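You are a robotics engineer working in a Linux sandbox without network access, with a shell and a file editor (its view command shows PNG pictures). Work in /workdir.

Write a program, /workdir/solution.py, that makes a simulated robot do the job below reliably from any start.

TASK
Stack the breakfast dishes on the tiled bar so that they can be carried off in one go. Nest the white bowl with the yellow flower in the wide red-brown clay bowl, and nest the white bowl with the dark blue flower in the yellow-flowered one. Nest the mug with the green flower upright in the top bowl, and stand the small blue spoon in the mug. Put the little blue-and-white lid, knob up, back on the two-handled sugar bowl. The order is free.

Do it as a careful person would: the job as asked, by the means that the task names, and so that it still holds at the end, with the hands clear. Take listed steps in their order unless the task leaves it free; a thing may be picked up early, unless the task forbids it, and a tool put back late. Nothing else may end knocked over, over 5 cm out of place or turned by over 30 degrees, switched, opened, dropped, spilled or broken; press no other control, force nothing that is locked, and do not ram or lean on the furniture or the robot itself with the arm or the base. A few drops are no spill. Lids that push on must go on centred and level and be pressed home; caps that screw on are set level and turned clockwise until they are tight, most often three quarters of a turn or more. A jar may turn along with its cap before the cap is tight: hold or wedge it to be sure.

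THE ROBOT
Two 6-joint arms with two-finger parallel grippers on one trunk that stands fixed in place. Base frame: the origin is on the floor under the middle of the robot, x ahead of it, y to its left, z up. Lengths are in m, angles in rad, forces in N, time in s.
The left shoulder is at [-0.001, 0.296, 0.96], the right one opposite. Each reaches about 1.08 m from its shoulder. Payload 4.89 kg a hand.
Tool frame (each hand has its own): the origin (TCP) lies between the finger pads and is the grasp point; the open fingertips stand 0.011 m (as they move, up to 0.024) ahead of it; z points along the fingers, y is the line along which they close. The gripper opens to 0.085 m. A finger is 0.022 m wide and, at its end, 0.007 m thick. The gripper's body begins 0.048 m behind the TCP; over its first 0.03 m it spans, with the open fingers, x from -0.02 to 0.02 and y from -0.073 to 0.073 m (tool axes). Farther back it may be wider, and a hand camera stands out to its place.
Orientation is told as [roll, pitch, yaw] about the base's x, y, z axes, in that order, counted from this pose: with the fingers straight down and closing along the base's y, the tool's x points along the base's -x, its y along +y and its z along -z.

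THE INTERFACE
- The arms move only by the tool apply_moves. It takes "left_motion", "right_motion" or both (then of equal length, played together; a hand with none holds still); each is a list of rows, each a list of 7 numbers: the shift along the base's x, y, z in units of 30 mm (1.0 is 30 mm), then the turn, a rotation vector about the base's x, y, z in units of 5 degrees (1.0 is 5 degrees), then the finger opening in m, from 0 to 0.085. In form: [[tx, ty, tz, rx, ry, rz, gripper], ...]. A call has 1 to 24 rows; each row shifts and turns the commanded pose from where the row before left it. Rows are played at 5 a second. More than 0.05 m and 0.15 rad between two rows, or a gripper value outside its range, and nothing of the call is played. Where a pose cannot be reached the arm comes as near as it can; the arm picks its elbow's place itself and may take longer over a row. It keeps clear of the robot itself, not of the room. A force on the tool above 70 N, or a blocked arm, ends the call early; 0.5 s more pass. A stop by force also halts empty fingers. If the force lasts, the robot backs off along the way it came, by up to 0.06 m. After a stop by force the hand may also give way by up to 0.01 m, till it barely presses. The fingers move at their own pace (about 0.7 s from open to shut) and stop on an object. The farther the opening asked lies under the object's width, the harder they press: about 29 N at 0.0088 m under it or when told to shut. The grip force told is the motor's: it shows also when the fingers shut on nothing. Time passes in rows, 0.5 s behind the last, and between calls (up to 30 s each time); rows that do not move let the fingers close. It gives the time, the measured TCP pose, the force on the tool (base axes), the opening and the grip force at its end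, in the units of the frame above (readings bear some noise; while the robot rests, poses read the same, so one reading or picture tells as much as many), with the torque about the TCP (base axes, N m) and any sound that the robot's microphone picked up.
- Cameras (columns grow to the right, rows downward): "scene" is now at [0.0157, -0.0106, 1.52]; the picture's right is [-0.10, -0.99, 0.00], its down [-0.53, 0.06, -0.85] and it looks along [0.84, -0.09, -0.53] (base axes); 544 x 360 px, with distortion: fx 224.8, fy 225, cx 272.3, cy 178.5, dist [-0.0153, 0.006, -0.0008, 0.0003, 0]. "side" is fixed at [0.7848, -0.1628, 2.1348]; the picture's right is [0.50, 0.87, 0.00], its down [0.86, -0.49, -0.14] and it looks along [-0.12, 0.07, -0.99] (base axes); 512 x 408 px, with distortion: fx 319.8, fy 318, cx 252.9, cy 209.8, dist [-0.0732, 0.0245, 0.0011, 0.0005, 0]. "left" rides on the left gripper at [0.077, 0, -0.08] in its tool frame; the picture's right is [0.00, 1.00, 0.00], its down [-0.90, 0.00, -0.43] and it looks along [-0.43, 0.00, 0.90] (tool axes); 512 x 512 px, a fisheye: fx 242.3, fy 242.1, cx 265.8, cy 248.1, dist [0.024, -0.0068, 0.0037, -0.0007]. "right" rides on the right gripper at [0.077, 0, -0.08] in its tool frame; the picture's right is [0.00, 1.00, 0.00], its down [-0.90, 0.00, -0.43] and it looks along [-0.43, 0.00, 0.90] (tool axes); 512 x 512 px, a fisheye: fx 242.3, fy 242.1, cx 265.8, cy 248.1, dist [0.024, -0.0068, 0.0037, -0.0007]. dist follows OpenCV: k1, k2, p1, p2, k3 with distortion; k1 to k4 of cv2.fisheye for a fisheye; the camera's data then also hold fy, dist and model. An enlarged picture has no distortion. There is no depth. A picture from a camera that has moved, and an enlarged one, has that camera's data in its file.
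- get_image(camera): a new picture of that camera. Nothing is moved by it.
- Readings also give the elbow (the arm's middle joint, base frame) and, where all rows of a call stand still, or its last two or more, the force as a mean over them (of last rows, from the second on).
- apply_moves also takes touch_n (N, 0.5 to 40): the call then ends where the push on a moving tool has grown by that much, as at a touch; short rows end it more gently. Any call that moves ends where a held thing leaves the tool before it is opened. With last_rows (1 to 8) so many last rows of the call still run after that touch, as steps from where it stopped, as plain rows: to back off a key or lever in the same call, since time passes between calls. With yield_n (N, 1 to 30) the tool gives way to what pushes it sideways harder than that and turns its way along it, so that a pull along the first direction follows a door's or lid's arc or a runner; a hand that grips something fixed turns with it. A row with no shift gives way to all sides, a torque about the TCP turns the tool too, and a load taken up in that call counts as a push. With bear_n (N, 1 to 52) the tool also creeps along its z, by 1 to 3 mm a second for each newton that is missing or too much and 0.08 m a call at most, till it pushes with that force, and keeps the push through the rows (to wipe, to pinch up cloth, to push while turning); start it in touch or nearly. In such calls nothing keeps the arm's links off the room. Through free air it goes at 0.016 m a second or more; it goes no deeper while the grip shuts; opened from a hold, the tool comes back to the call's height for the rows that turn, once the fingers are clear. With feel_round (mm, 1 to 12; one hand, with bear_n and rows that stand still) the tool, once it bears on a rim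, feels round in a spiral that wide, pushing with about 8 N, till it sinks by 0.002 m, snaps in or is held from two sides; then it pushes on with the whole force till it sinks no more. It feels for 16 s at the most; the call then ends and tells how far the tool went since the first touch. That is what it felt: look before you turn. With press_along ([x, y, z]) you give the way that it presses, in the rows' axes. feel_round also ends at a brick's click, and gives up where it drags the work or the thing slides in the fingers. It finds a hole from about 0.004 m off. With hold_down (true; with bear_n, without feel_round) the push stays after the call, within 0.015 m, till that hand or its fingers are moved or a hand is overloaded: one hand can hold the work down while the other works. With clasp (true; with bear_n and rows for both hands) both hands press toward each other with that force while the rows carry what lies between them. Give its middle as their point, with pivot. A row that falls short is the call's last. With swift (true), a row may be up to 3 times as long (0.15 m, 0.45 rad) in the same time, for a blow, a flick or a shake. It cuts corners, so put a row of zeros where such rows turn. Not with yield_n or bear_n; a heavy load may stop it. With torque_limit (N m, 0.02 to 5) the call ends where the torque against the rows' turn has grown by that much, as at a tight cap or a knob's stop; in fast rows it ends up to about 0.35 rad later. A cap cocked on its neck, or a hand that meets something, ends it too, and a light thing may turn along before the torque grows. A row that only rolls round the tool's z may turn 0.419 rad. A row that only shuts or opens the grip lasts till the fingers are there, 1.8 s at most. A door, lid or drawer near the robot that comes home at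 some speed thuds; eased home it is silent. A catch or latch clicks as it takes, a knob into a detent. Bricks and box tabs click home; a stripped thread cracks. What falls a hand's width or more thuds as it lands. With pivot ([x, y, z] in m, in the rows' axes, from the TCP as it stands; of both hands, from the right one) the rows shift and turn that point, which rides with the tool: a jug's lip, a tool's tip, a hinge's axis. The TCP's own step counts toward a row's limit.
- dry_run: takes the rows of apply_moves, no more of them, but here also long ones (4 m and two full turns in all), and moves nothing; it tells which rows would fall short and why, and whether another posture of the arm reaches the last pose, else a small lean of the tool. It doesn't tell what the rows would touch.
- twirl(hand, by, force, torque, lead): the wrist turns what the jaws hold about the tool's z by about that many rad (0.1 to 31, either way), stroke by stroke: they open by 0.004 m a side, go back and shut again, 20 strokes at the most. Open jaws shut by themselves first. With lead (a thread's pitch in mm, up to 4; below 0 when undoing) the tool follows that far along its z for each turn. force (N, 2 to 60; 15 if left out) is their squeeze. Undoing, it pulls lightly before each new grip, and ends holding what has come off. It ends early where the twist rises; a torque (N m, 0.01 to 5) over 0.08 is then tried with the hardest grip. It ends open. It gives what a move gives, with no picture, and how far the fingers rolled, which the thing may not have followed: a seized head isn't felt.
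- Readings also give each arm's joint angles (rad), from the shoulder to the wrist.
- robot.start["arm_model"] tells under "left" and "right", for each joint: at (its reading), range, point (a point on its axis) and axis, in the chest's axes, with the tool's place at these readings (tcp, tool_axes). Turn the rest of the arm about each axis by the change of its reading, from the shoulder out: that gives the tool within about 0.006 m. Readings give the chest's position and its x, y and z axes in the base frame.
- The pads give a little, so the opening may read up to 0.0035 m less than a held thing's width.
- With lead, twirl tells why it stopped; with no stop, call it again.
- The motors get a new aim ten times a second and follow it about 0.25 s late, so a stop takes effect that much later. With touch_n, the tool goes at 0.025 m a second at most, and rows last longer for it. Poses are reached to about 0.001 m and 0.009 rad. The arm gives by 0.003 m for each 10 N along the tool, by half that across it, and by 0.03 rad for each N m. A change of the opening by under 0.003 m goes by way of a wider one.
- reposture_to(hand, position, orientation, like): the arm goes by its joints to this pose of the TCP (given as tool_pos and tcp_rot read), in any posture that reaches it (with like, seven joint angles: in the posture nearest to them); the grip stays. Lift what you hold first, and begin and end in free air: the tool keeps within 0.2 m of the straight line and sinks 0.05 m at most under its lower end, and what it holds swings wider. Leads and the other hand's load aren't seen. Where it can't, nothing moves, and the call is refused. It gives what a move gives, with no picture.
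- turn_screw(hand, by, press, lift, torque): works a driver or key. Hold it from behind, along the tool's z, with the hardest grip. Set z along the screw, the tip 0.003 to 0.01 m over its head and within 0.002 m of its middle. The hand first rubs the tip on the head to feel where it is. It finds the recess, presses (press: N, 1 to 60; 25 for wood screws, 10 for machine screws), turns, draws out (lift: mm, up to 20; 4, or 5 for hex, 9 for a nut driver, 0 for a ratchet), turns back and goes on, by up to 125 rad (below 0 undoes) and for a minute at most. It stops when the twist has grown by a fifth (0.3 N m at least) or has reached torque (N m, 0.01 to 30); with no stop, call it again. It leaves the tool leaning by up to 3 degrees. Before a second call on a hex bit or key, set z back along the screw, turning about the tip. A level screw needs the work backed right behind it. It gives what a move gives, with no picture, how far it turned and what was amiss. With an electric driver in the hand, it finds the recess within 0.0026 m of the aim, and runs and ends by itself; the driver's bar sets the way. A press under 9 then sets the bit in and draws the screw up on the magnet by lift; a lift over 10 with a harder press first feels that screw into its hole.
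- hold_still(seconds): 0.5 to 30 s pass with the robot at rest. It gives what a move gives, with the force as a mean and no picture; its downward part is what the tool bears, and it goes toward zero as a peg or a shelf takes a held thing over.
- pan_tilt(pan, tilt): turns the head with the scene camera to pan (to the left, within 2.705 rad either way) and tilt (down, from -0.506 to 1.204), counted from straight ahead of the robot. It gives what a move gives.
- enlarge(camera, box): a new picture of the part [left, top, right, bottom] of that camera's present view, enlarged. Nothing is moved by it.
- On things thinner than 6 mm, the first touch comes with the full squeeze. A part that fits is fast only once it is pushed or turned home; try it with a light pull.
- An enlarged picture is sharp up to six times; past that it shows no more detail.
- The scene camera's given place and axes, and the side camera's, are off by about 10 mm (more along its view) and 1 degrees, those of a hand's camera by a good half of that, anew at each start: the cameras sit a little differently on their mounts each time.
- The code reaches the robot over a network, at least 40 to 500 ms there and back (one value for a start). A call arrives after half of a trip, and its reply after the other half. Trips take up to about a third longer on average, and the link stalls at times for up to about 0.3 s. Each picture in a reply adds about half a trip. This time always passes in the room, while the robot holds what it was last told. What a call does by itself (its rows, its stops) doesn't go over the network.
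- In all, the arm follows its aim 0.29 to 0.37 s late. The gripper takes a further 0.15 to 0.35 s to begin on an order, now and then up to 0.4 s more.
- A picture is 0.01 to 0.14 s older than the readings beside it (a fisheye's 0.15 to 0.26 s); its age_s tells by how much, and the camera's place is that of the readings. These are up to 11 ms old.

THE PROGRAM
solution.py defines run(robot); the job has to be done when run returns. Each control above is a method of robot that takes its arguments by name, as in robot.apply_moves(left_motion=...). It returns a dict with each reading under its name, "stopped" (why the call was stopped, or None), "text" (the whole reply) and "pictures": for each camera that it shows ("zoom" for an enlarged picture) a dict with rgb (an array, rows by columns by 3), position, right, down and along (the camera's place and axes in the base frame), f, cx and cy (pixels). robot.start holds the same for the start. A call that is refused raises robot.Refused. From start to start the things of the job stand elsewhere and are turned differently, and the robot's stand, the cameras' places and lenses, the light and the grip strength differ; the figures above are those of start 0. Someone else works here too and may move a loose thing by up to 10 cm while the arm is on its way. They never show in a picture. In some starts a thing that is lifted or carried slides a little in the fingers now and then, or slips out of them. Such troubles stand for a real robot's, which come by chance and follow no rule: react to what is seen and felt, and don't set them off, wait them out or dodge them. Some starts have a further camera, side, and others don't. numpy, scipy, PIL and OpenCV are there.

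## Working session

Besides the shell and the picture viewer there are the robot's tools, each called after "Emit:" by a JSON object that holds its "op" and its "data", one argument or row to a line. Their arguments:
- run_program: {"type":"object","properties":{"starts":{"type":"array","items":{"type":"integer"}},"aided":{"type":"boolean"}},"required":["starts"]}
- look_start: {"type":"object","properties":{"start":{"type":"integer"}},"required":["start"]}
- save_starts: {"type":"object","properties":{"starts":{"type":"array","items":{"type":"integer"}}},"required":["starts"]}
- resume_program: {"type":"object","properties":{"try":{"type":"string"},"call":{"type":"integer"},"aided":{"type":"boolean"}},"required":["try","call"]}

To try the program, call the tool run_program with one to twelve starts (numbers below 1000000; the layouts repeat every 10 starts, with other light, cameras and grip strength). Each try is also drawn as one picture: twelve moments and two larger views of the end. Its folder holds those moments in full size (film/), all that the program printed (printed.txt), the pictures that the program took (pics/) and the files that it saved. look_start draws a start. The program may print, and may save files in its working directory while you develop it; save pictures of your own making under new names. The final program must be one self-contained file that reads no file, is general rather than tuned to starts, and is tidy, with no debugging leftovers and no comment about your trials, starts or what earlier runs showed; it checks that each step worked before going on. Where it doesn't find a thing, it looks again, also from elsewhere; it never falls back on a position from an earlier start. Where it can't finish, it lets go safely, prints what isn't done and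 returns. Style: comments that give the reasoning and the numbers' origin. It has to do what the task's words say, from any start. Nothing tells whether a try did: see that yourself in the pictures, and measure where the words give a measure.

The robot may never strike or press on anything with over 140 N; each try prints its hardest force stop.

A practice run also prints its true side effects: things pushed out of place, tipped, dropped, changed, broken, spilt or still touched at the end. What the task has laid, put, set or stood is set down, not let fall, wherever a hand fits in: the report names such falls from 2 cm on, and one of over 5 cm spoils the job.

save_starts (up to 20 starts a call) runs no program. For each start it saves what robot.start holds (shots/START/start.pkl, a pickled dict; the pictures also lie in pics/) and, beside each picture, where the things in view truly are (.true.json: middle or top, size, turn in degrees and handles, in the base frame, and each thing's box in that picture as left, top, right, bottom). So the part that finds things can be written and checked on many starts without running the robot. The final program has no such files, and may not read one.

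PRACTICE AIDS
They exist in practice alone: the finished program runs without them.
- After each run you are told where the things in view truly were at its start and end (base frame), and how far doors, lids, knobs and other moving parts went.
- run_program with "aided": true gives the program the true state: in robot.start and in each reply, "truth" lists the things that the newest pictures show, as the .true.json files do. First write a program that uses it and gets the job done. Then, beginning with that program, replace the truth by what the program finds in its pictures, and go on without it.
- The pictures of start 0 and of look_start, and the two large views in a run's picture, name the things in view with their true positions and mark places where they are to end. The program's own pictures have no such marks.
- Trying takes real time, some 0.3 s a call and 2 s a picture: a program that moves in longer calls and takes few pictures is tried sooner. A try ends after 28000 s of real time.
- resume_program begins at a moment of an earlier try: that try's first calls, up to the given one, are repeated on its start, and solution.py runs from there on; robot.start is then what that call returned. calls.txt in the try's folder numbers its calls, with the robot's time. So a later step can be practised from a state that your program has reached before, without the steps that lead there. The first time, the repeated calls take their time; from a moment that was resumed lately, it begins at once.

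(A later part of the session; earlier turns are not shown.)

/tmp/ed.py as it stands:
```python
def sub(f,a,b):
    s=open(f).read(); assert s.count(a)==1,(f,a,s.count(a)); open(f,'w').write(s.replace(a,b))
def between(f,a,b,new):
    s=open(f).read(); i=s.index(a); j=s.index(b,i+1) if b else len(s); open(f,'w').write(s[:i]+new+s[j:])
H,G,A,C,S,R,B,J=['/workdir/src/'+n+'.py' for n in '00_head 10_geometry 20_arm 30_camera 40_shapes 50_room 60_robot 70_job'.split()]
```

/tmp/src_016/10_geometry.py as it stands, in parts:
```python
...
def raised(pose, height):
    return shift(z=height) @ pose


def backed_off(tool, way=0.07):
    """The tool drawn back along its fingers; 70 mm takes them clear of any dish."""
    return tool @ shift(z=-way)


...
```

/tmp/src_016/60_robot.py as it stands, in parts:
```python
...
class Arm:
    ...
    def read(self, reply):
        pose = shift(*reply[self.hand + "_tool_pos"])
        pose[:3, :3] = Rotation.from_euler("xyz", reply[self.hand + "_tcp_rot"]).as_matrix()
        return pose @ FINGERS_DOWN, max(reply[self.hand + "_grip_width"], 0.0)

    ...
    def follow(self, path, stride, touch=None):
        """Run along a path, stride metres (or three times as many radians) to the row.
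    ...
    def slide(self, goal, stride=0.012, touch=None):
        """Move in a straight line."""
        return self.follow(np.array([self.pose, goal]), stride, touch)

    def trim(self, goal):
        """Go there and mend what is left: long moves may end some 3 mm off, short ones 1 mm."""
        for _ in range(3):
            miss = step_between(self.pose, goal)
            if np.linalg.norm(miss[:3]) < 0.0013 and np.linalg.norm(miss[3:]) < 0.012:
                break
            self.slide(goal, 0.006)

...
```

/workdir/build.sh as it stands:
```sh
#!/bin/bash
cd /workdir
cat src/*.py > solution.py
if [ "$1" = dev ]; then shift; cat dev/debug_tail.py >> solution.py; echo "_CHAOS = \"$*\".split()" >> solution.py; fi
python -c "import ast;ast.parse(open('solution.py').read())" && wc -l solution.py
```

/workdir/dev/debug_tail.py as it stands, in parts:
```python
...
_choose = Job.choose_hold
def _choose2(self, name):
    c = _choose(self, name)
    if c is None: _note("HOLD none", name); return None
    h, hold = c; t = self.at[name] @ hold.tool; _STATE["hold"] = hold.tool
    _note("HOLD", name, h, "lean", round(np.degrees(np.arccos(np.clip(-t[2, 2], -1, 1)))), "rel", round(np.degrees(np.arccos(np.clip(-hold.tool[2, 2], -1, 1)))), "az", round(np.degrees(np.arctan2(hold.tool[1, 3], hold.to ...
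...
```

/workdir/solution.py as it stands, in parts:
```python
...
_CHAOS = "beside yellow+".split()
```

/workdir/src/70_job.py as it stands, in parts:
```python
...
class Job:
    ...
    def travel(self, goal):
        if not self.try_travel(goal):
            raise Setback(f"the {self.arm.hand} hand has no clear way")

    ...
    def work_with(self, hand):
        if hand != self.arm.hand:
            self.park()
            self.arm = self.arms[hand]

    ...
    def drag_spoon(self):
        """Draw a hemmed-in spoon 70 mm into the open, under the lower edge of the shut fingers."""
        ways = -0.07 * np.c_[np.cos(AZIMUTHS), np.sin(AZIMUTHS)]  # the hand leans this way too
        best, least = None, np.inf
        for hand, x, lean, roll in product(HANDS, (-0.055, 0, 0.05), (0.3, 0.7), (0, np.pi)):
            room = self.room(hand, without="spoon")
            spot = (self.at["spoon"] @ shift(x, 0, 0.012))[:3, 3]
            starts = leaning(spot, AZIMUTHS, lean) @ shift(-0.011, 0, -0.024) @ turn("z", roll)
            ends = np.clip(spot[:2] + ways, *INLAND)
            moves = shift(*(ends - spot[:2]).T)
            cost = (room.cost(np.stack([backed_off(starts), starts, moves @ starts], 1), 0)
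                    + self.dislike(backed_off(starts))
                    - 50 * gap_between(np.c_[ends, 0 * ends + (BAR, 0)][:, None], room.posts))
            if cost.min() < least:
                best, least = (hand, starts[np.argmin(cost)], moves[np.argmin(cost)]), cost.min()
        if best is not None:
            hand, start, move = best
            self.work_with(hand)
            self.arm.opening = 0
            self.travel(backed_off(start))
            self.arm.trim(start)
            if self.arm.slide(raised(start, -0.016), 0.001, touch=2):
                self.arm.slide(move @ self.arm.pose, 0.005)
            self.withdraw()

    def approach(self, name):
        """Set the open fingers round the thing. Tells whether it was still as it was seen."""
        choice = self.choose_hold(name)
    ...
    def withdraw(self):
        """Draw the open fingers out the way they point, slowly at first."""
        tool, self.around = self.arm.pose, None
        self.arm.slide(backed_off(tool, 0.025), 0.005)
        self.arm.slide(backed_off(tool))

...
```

```bash
cd /workdir; grep -H EASE runs/019*/trace.txt; sed -n '/CHAOS drop beside/,$p' runs/019_start103/trace.txt | grep -v "standing" | cut -c1-135 | head -48
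```

```text
runs/019_start99/trace.txt:[125 335.5] EASE [ 0.04  -0.    -0.001]
[117 323.5] CHAOS drop beside 0.132
[118 325.4] left 3 rows  [0.7287, 0.0128, 1.0097] F [0.03, 0.12, -0.06] T [-0.01, 0.0, 0.01] w 0.0305 0.0  
[119 327.3] left 3 rows  [0.7287, 0.0128, 1.0097] F [0.05, 0.01, -0.11] T [-0.02, -0.01, 0.02] w 0.0 29.7  
[119 327.3] PRINT Setback: practice drop.
[120 329.4] left 3 rows  [0.7287, 0.0128, 1.0097] F [-0.15, 0.01, -0.12] T [0.02, 0.01, 0.02] w 0.026 0.0  
[121 331.9] left 8 rows  [0.7283, 0.0128, 1.0344] F [-0.01, 0.04, 0.06] T [-0.01, -0.02, 0.02] w 0.026 0.0  
[122 334.0] left 6 rows  [0.7285, 0.0131, 1.0794] F [0.03, 0.15, 0.07] T [-0.03, 0.01, 0.01] w 0.026 0.2  
[122 334.0] PRINT Looking round for the spoon.
[123 336.7] left 8 rows  [0.6581, 0.0315, 1.1647] F [-0.26, 0.28, 0.02] T [-0.02, 0.0, -0.02] w 0.026 0.0  
[125 339.2] left 5 rows  [0.6589, 0.1213, 1.1641] F [0.11, 0.51, -0.08] T [-0.02, -0.05, 0.02] w 0.026 0.1  
[126 339.2]   fit best_fits spoon 0.96 at [0.683  0.0173 0.94  ] tilt 0.0 ERR [ 0.  -0.7  0. ] truetilt 0
[126 339.2]   fit best_fits spoon 0.96 at [0.683  0.0173 0.94  ] tilt 0.0 ERR [ 0.  -0.7  0. ] truetilt 0
[126 339.2] HOLD none spoon
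[127 347.6] left 18 rows  [0.7486, 0.0238, 1.0444] F [0.06, 0.02, 0.1] T [0.0, -0.02, 0.01] w 0.0 32.6  
[128 351.4] left 14 rows  [0.7355, 0.0086, 0.9787] F [-0.08, -0.22, -0.26] T [0.02, 0.03, -0.01] w 0.0 31.9  
[129 354.6] left 19 rows 2 [0.7356, 0.0084, 0.969] F [-0.1, 0.3, 0.7] T [0.04, -0.02, 0.02] w 0.0 30.2 stopped in row 13 (left hand): t
[130 358.9] left 17 rows  [0.7811, 0.0623, 0.9693] F [-0.13, 0.07, 0.13] T [0.02, 0.02, 0.03] w 0.0 32.0  
[131 361.4] left 8 rows  [0.7855, 0.0676, 0.9933] F [0.2, -0.18, 0.09] T [0.02, 0.0, 0.01] w 0.0 32.3  
[132 363.5] left 6 rows  [0.794, 0.0784, 1.0359] F [-0.26, 0.21, 0.06] T [-0.02, 0.0, -0.01] w 0.0 32.5  
[132 363.5] PRINT Setback: no hand could get at the spoon where it lay.
[132 363.5] PRINT Looking round for the spoon.
[133 368.2] left 18 rows  [0.6626, 0.0308, 1.1645] F [-0.09, 0.06, 0.21] T [-0.02, 0.0, 0.01] w 0.0 32.3  
[135 370.7] left 5 rows  [0.6611, 0.1203, 1.1639] F [0.05, 0.37, -0.18] T [0.01, 0.0, 0.0] w 0.0 32.3  
[136 370.7]   fit best_fits spoon 0.96 at [0.6836 0.0178 0.94  ] tilt 0.0 ERR [-0.4 -1.2  0. ] truetilt 0
[136 370.7]   fit best_fits spoon 0.96 at [0.6835 0.0178 0.94  ] tilt 0.0 ERR [-0.5 -1.2  0. ] truetilt 0
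[136 370.7] HOLD none spoon
[137 377.4] left 9 rows  [0.6277, 0.041, 1.0454] F [0.0, -0.22, -0.21] T [0.02, 0.01, 0.01] w 0.0 31.8  
[138 381.1] left 14 rows  [0.6353, 0.0198, 0.9781] F [0.2, 0.2, -0.01] T [0.01, -0.02, 0.02] w 0.0 32.1  
[139 383.9] left 18 rows 2 [0.6356, 0.0211, 0.9701] F [-0.1, -0.8, -0.2] T [0.03, 0.03, -0.02] w 0.0 30.4 stopped in row 10 (left hand)
[140 388.2] left 17 rows  [0.6111, 0.0867, 0.9701] F [0.02, 0.04, 0.48] T [0.01, -0.05, 0.02] w 0.0 31.9  
[141 390.7] left 8 rows  [0.6092, 0.0937, 0.9938] F [-0.32, 0.37, 0.24] T [-0.03, 0.0, 0.02] w 0.0 32.0  
[142 392.8] left 6 rows  [0.6039, 0.1073, 1.0372] F [-0.27, 0.12, 0.21] T [0.02, -0.03, -0.03] w 0.0 31.9  
[142 392.8] PRINT Setback: no hand could get at the spoon where it lay.
[142 392.8] PRINT Looking round for the spoon.
[143 395.5] left 8 rows  [0.6626, 0.0311, 1.1646] F [0.34, 0.17, 0.42] T [0.02, 0.0, -0.01] w 0.0 32.2  
[145 398.1] left 5 rows  [0.6629, 0.1209, 1.1637] F [-0.2, 0.53, -0.29] T [0.02, 0.01, 0.03] w 0.0 31.9  
[146 398.1]   fit best_fits spoon 0.96 at [0.6818 0.0229 0.94  ] tilt 0.0 ERR [-0.2 -1.1  0. ] truetilt 0
[146 398.1]   fit best_fits spoon 0.96 at [0.6818 0.0229 0.94  ] tilt 0.0 ERR [-0.2 -1.1  0. ] truetilt 0
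[146 398.1] HOLD spoon left lean 0 rel 0 az 180 handle 310 joints [0.4 0.7 1.  1.7 1.6 0.2]
[147 404.2] left 9 rows  [0.7334, 0.0166, 1.0334] F [0.22, -0.4, -0.55] T [0.01, -0.01, -0.01] w 0.0259 0.0  
[148 404.2]   fit sight spoon 0.95 at [0.681  0.0232 0.94  ] tilt 0.0 ERR [-1.  -0.8  0. ] truetilt 0
[149 407.1] left 7 rows  [0.7315, 0.016, 1.0038] F [-0.16, -0.11, -0.03] T [0.03, -0.03, -0.02] w 0.0259 0.1  
[150 410.0] left 10 rows 2.5 [0.7328, 0.0163, 0.9686] F [-0.09, 0.16, -0.09] T [0.01, 0.0, -0.01] w 0.0259 0.0  
[151 410.0]   fit sight spoon 0.95 at [0.6812 0.0235 0.94  ] tilt 0.0 ERR [-0.8 -0.5  0. ] truetilt 0
[152 412.8] left 14 rows 2 [0.7327, 0.0163, 0.964] F [-0.3, -0.1, 0.0] T [-0.03, -0.02, 0.01] w 0.0259 0.1 stopped in row 7 (left hand)
[153 414.9] left 3 rows  [0.7326, 0.0162, 0.9644] F [-0.03, -0.42, 0.96] T [-0.05, 0.01, 0.01] w 0.011 40.2  
[154 417.2] left 7 rows  [0.7332, 0.0163, 0.9985] F [-0.12, 0.24, 0.05] T [0.02, 0.0, 0.01] w 0.011 39.8  
[155 417.2]   fit look spoon 0.91 at [0.6817 0.0233 0.9748] tilt 0.5 ERR [-0.3 -0.7  0.8] truetilt 0
```

```bash
cd /workdir; cat > /tmp/e7.py <<'EOF'
exec(open('/tmp/ed.py').read())
sub(J,'''            hand, start, move = best
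            self.work_with(hand)
            self.arm.opening = 0
            self.travel(backed_off(start))
            self.arm.trim(start)
            if self.arm.slide(raised(start, -0.016), 0.001, touch=2):
                self.arm.slide(move @ self.arm.pose, 0.005)
            self.withdraw()
''','''            hand, start, move = best
            self.work_with(hand)
            arm = self.arm
            arm.opening = 0
            self.travel(backed_off(start))
            arm.trim(start)
            if arm.slide(raised(start, -0.016), 0.001, touch=2):
                pressed = raised(arm.pose, -0.0015)  # 5 N, by the arm's give
                arm.follow(np.array([arm.pose, pressed, move @ pressed]), 0.004)
            self.withdraw()
''')
sub('/workdir/dev/debug_tail.py','''    c = _choose(self, name)
''','''    c = _choose(self, name)
    if name == "spoon" and "drag" in _CHAOS: _CHAOS.remove("drag"); c = None
''')
EOF
python /tmp/e7.py; ./build.sh dev drag lid+
```

```text
1793 solution.py
```

Emit:
{"op": "run_program", "data": {
  "starts": [110,111,112,115,116,119],
  "aided": true
}}

```text
start 110: the program ran to its end; ended at 668 s after 192 calls; force stops 0; side effects: none; picture: runs/020_start110/film.png
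truly, at the start (base frame, m): talavera bowl middle [0.583, -0.306, 0.969], turned 35.0 degrees; talavera bowl middle [0.972, -0.276, 0.969], turned -37.0 degrees; talavera mug middle [0.47, 0.206, 0.986], turned -172.0 degrees; enamel spoon middle [0.664, 0.338, 0.942], turned -129.0 degrees; talavera mug top [0.487, 0.209, 0.944], turned -172.0 degrees; sugar bowl lid middle [0.94, -0.026, 0.974], turned -15.0 degrees; sugar bowl middle [0.922, 0.153, 0.985], turned -34.0 degrees; clay bowl middle [0.598, -0.053, 0.965], turned 18.0 degrees
truly, at the end (base frame, m): talavera bowl middle [0.598, -0.054, 0.983], turned 44.0 degrees; talavera bowl middle [0.599, -0.053, 0.998], turned -17.0 degrees; talavera mug middle [0.582, -0.05, 1.031], turned 169.0 degrees; enamel spoon middle [0.608, -0.058, 1.045], turned 149.0 degrees; talavera mug top [0.599, -0.053, 0.989], turned 169.0 degrees; sugar bowl lid middle [0.921, 0.183, 1.043], turned 4.0 degrees; sugar bowl middle [0.922, 0.153, 0.985], turned -34.0 degrees
Setback: the held thing left the tool (practice drop).
Looking round for the lid.
Setback: the lid is nowhere to be seen.
Setback: no hand could get at the spoon where it lay.
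Looking round for the spoon.
Done: yellow-flowered bowl to clay bowl.
Done: blue-flowered bowl to yellow-flowered bowl.
NOT done: lid to sugar bowl.
Done: mug to blue-flowered bowl.
Done: spoon to mug.

start 111: the program crashed; ended at 2036 s after 361 calls; force stops 0; side effects: sugar lid was dropped, not set down; picture: runs/020_start111/film.png
truly, at the start (base frame, m): talavera bowl middle [0.514, -0.31, 0.969], turned 178.0 degrees; talavera bowl middle [0.923, -0.308, 0.969], turned -117.0 degrees; talavera mug middle [0.659, 0.197, 0.986], turned 26.0 degrees; enamel spoon middle [0.552, 0.242, 0.942], turned 83.0 degrees; talavera mug top [0.643, 0.19, 0.944], turned 26.0 degrees; sugar bowl lid middle [0.905, -0.069, 0.974], turned -66.0 degrees; sugar bowl middle [0.994, 0.22, 0.985], turned 90.0 degrees; clay bowl middle [0.543, -0.029, 0.965], turned 17.0 degrees
truly, at the end (base frame, m): talavera bowl middle [0.543, -0.029, 0.983], turned -172.0 degrees; talavera bowl middle [0.543, -0.028, 0.998], turned -88.0 degrees; talavera mug middle [0.659, 0.197, 0.986], turned 26.0 degrees; enamel spoon middle [0.552, 0.242, 0.942], turned 83.0 degrees; talavera mug top [0.643, 0.19, 0.944], turned 26.0 degrees; sugar bowl lid middle [0.89, 0.166, 0.97], turned 11.0 degrees; sugar bowl middle [0.994, 0.22, 0.985], turned 90.0 degrees; ceramic elephant middle [0.841, 0.503, 1.041], turned -66.0 degrees
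.
Looking round for the lid.
Setback: the lid is not near its last place.
Looking round for the lid.
Looking round for the lid.
Setback: the lid is not near its last place.
Looking round for the lid.
Looking round for the lid.
Setback: the lid is not near its last place.
Looking round for the lid.
Looking round for the lid.
Setback: the lid is not near its last place.
Looking round for the lid.
Looking round for the lid.
Setback: the lid is not near its last place.
Looking round for the lid.
Looking round for the lid.
Traceback (most recent call last):
  File "solution.py", line 1790, in run
    _run(_Robot(robot))
    ~~~~^^^^^^^^^^^^^^^
  File "solution.py", line 1656, in run
    Job(robot).work()
    ~~~~~~~~~~~~~~~^^
  File "solution.py", line 1647, in work
    self.attempt(self.step, due[0])
    ~~~~~~~~~~~~^^^^^^^^^^^^^^^^^^^
  File "solution.py", line 1628, in attempt
    action(*things)
    ~~~~~~^^^^^^^^^
  File "solution.py", line 1611, in step
    self.take(name)
    ~~~~~~~~~^^^^^^
  File "solution.py", line 1491, in take
    if not any(self.approach(name) for _ in range(4)):
           ~~~^^^^^^^^^^^^^^^^^^^^^^^^^^^^^^^^^^^^^^^
  File "solution.py", line 1491, in <genexpr>
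    if not any(self.approach(name) for _ in range(4)):
               ~~~~~~~~~~~~~^^^^^^
  File "solution.py", line 1471, in approach
    if not self.confirm(name):
           ~~~~~~~~~~~~^^^^^^
  File "solution.py", line 1340, in confirm
    self.check(name, self.look(), settled)
    ~~~~~~~~~~^^^^^^^^^^^^^^^^^^^^^^^^^^^^
  File "solution.py", line 1334, in check
    if not (self.sight(name, view, settled) or self.look_round(name)):
                                               ~~~~~~~~~~~~~~~^^^^^^
  File "solution.py", line 1326, in look_round
    views.append(self.look())
                 ~~~~~~~~~^^
  File "solution.py", line 1227, in look
    view = arm.develop(arm.shoot())
                       ~~~~~~~~~^^
  File "solution.py", line 1097, in shoot
    picture = self.robot.get_image(camera=self.hand)["pictures"][self.hand]
              ~~~~~~~~~~~~~~~~~~~~^^^^^^^^^^^^^^^^^^
  File "solution.py", line 1676, in call
    if _STATE["n"] > 360: raise SystemError("call limit")
                          ^^^^^^^^^^^^^^^^^^^^^^^^^^^^^^^
SystemError: call limit

start 112: the program ran to its end; ended at 962 s after 314 calls; force stops 0; side effects: sugar lid was dropped, not set down; picture: runs/020_start112/film.png
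truly, at the start (base frame, m): talavera bowl middle [0.507, -0.23, 0.969], turned -59.0 degrees; talavera bowl middle [0.962, -0.083, 0.969], turned -95.0 degrees; talavera mug middle [0.464, 0.529, 0.986], turned 123.0 degrees; enamel spoon middle [0.507, 0.696, 0.942], turned 114.0 degrees; talavera mug top [0.473, 0.514, 0.944], turned 123.0 degrees; sugar bowl lid middle [0.733, 0.017, 0.974], turned 123.0 degrees; sugar bowl middle [0.973, 0.247, 0.985], turned 85.0 degrees; clay bowl middle [0.464, 0.099, 0.965], turned 0.0 degrees; ceramic elephant middle [0.726, 0.628, 1.041], turned -66.0 degrees; silk orchid middle [0.712, 0.905, 1.267], turned -90.0 degrees
truly, at the end (base frame, m): talavera bowl middle [0.461, 0.104, 0.983], turned -51.0 degrees; talavera bowl middle [0.46, 0.103, 0.998], turned -65.0 degrees; talavera mug middle [0.464, 0.529, 0.986], turned 123.0 degrees; enamel spoon middle [0.507, 0.696, 0.942], turned 114.0 degrees; talavera mug top [0.473, 0.514, 0.944], turned 123.0 degrees; sugar bowl lid middle [0.871, 0.107, 0.97], turned 54.0 degrees; sugar bowl middle [0.973, 0.247, 0.985], turned 86.0 degrees; ceramic elephant middle [0.726, 0.628, 1.041], turned -66.0 degrees; clay bowl middle [0.463, 0.102, 0.965], turned 1.0 degrees; vase middle [0.728, 0.798, 1.036], turned -90.0 degrees; silk orchid middle [0.712, 0.905, 1.267], turned -90.0 degrees
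Setback: stopped in row 12 (right hand): the held thing left the tool; the commanded pose is now the measured one.
Looking round for the yellow-flowered bowl.
Setback: the held thing left the tool (practice drop).
Looking round for the lid.
Looking round for the lid.
Looking round for the lid.
Looking round for the lid.
Setback: the fingers could not be set round the lid.
Looking round for the lid.
Looking round for the lid.
Looking round for the lid.
Setback: the fingers could not be set round the lid.
Looking round for the lid.
Looking round for the lid.
Setback: the fingers could not be set round the lid.
Looking round for the lid.
Setback: the left hand fell short of its path.
Setback: the left hand fell short of its path.
Setback: the left hand fell short of its path.
Setback: the left hand fell short of its path.
Setback: the left hand fell short of its path.
Setback: the left hand fell short of its path.
Setback: the left hand fell short of its path.
Setback: the left hand fell short of its path.
Setback: a move was refused (row 1 steps farther than a row can; nothing moved).
Setback: the left hand fell short of its path.
Setback: a move was refused (row 1 steps farther than a row can; nothing moved).
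Setback: a move was refused (row 1 steps farther than a row can; nothing moved).
Setback: a move was refused (row 1 steps farther than a row can; nothing moved).
Setback: a move was refused (row 1 steps farther than a row can; nothing moved).
Setback: a move was refused (row 1 steps farther than a row can; nothing moved).
Setback: a move was refused (row 1 steps farther than a row can; nothing moved).
Setback: a move was refused (row 1 steps farther than a row can; nothing moved).
Setback: a move was refused (row 1 steps farther than a row can; nothing moved).
Setback: a move was refused (row 1 steps farther than a row can; nothing moved).
Setback: a move was refused (row 1 steps farther than a row can; nothing moved).
Setback: a move was refused (row 1 steps farther than a row can; nothing moved).
Setback: a move was refused (row 1 steps farther than a row can; nothing moved).
Setback: a move was refused (row 1 steps farther than a row can; nothing moved).
Setback: a move was refused (row 1 steps farther than a row can; nothing moved).
The left hand could not be parked.
Done: yellow-flowered bowl to clay bowl.
Done: blue-flowered bowl to yellow-flowered bowl.
NOT done: lid to sugar bowl.
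NOT done: mug to blue-flowered bowl.
NOT done: spoon to mug.

start 115: the program ran to its end; ended at 703 s after 215 calls; force stops 0; side effects: sugar lid was dropped, not set down; picture: runs/020_start115/film.png
truly, at the start (base frame, m): talavera bowl middle [0.638, -0.335, 0.969], turned 97.0 degrees; talavera bowl middle [0.958, -0.366, 0.969], turned -159.0 degrees; talavera mug middle [0.447, 0.32, 0.986], turned -169.0 degrees; enamel spoon middle [0.632, 0.292, 0.942], turned -136.0 degrees; talavera mug top [0.464, 0.323, 0.944], turned -169.0 degrees; sugar bowl lid middle [0.851, -0.161, 0.974], turned 122.0 degrees; sugar bowl middle [0.936, 0.116, 0.985], turned -51.0 degrees; clay bowl middle [0.588, -0.115, 0.965], turned -105.0 degrees
truly, at the end (base frame, m): talavera bowl middle [0.574, -0.124, 0.983], turned 123.0 degrees; talavera bowl middle [0.573, -0.123, 0.998], turned 142.0 degrees; talavera mug middle [0.558, -0.116, 1.031], turned 152.0 degrees; enamel spoon middle [0.582, -0.13, 1.045], turned 149.0 degrees; talavera mug top [0.574, -0.123, 0.989], turned 152.0 degrees; sugar bowl lid middle [0.855, -0.038, 0.97], turned 12.0 degrees; sugar bowl middle [0.936, 0.116, 0.985], turned -51.0 degrees
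The blue-flowered bowl did not touch down in its seat.
Setback: the blue-flowered bowl does not sit in the fingers as it should.
Looking round for the blue-flowered bowl.
Setback: the held thing left the tool (practice drop).
Looking round for the lid.
Setback: the lid is nowhere to be seen.
Setback: no hand could get at the spoon where it lay.
Looking round for the spoon.
Done: yellow-flowered bowl to clay bowl.
Done: blue-flowered bowl to yellow-flowered bowl.
NOT done: lid to sugar bowl.
Done: mug to blue-flowered bowl.
Done: spoon to mug.

start 116: the program ran to its end; ended at 548 s after 175 calls; force stops 0; side effects: none; picture: runs/020_start116/film.png
truly, at the start (base frame, m): talavera bowl middle [0.614, -0.274, 0.969], turned -98.0 degrees; talavera bowl middle [0.819, -0.217, 0.969], turned 13.0 degrees; talavera mug middle [0.473, 0.281, 0.986], turned 152.0 degrees; enamel spoon middle [0.63, 0.297, 0.942], turned -88.0 degrees; talavera mug top [0.488, 0.273, 0.944], turned 152.0 degrees; sugar bowl lid middle [0.827, -0.002, 0.974], turned 171.0 degrees; sugar bowl middle [0.97, 0.138, 0.985], turned 97.0 degrees; clay bowl middle [0.563, -0.023, 0.965], turned -4.0 degrees
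truly, at the end (base frame, m): talavera bowl middle [0.563, -0.022, 0.983], turned -68.0 degrees; talavera bowl middle [0.564, -0.022, 0.998], turned 33.0 degrees; talavera mug middle [0.572, -0.007, 1.032], turned 64.0 degrees; enamel spoon middle [0.572, -0.018, 1.046], turned -149.0 degrees; talavera mug top [0.564, -0.022, 0.989], turned 64.0 degrees; sugar bowl lid middle [0.968, 0.138, 1.058], turned -155.0 degrees; sugar bowl middle [0.97, 0.137, 0.985], turned 98.0 degrees
Setback: the held thing left the tool (practice drop).
Looking round for the lid.
The mug did not touch down in its seat.
Setback: no hand could get at the spoon where it lay.
Looking round for the spoon.
Done: yellow-flowered bowl to clay bowl.
Done: blue-flowered bowl to yellow-flowered bowl.
Done: lid to sugar bowl.
Done: mug to blue-flowered bowl.
Done: spoon to mug.

start 119: the program ran to its end; ended at 602 s after 203 calls; force stops 0; side effects: none; picture: runs/020_start119/film.png
truly, at the start (base frame, m): talavera bowl middle [0.5, -0.34, 0.969], turned 75.0 degrees; talavera bowl middle [0.965, -0.309, 0.969], turned -40.0 degrees; talavera mug middle [0.541, 0.131, 0.986], turned -94.0 degrees; enamel spoon middle [0.415, 0.508, 0.942], turned -55.0 degrees; talavera mug top [0.542, 0.148, 0.944], turned -94.0 degrees; sugar bowl lid middle [0.833, -0.103, 0.974], turned 106.0 degrees; sugar bowl middle [0.816, 0.162, 0.985], turned 40.0 degrees; clay bowl middle [0.464, -0.113, 0.965], turned -88.0 degrees
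truly, at the end (base frame, m): talavera bowl middle [0.444, -0.082, 0.983], turned 125.0 degrees; talavera bowl middle [0.446, -0.08, 0.998], turned -11.0 degrees; talavera mug middle [0.437, -0.094, 1.032], turned -120.0 degrees; enamel spoon middle [0.455, -0.085, 1.046], turned 139.0 degrees; talavera mug top [0.445, -0.08, 0.989], turned -120.0 degrees; sugar bowl lid middle [0.816, 0.162, 1.058], turned 123.0 degrees; sugar bowl middle [0.816, 0.162, 0.985], turned 40.0 degrees
Setback: stopped in row 11 (right hand): the held thing left the tool; the commanded pose is now the measured one.
Looking round for the yellow-flowered bowl.
Looking round for the clay bowl.
Setback: the held thing left the tool (practice drop).
Looking round for the lid.
Setback: no hand could get at the spoon where it lay.
Looking round for the spoon.
Done: yellow-flowered bowl to clay bowl.
Done: blue-flowered bowl to yellow-flowered bowl.
Done: lid to sugar bowl.
Done: mug to blue-flowered bowl.
Done: spoon to mug.
```

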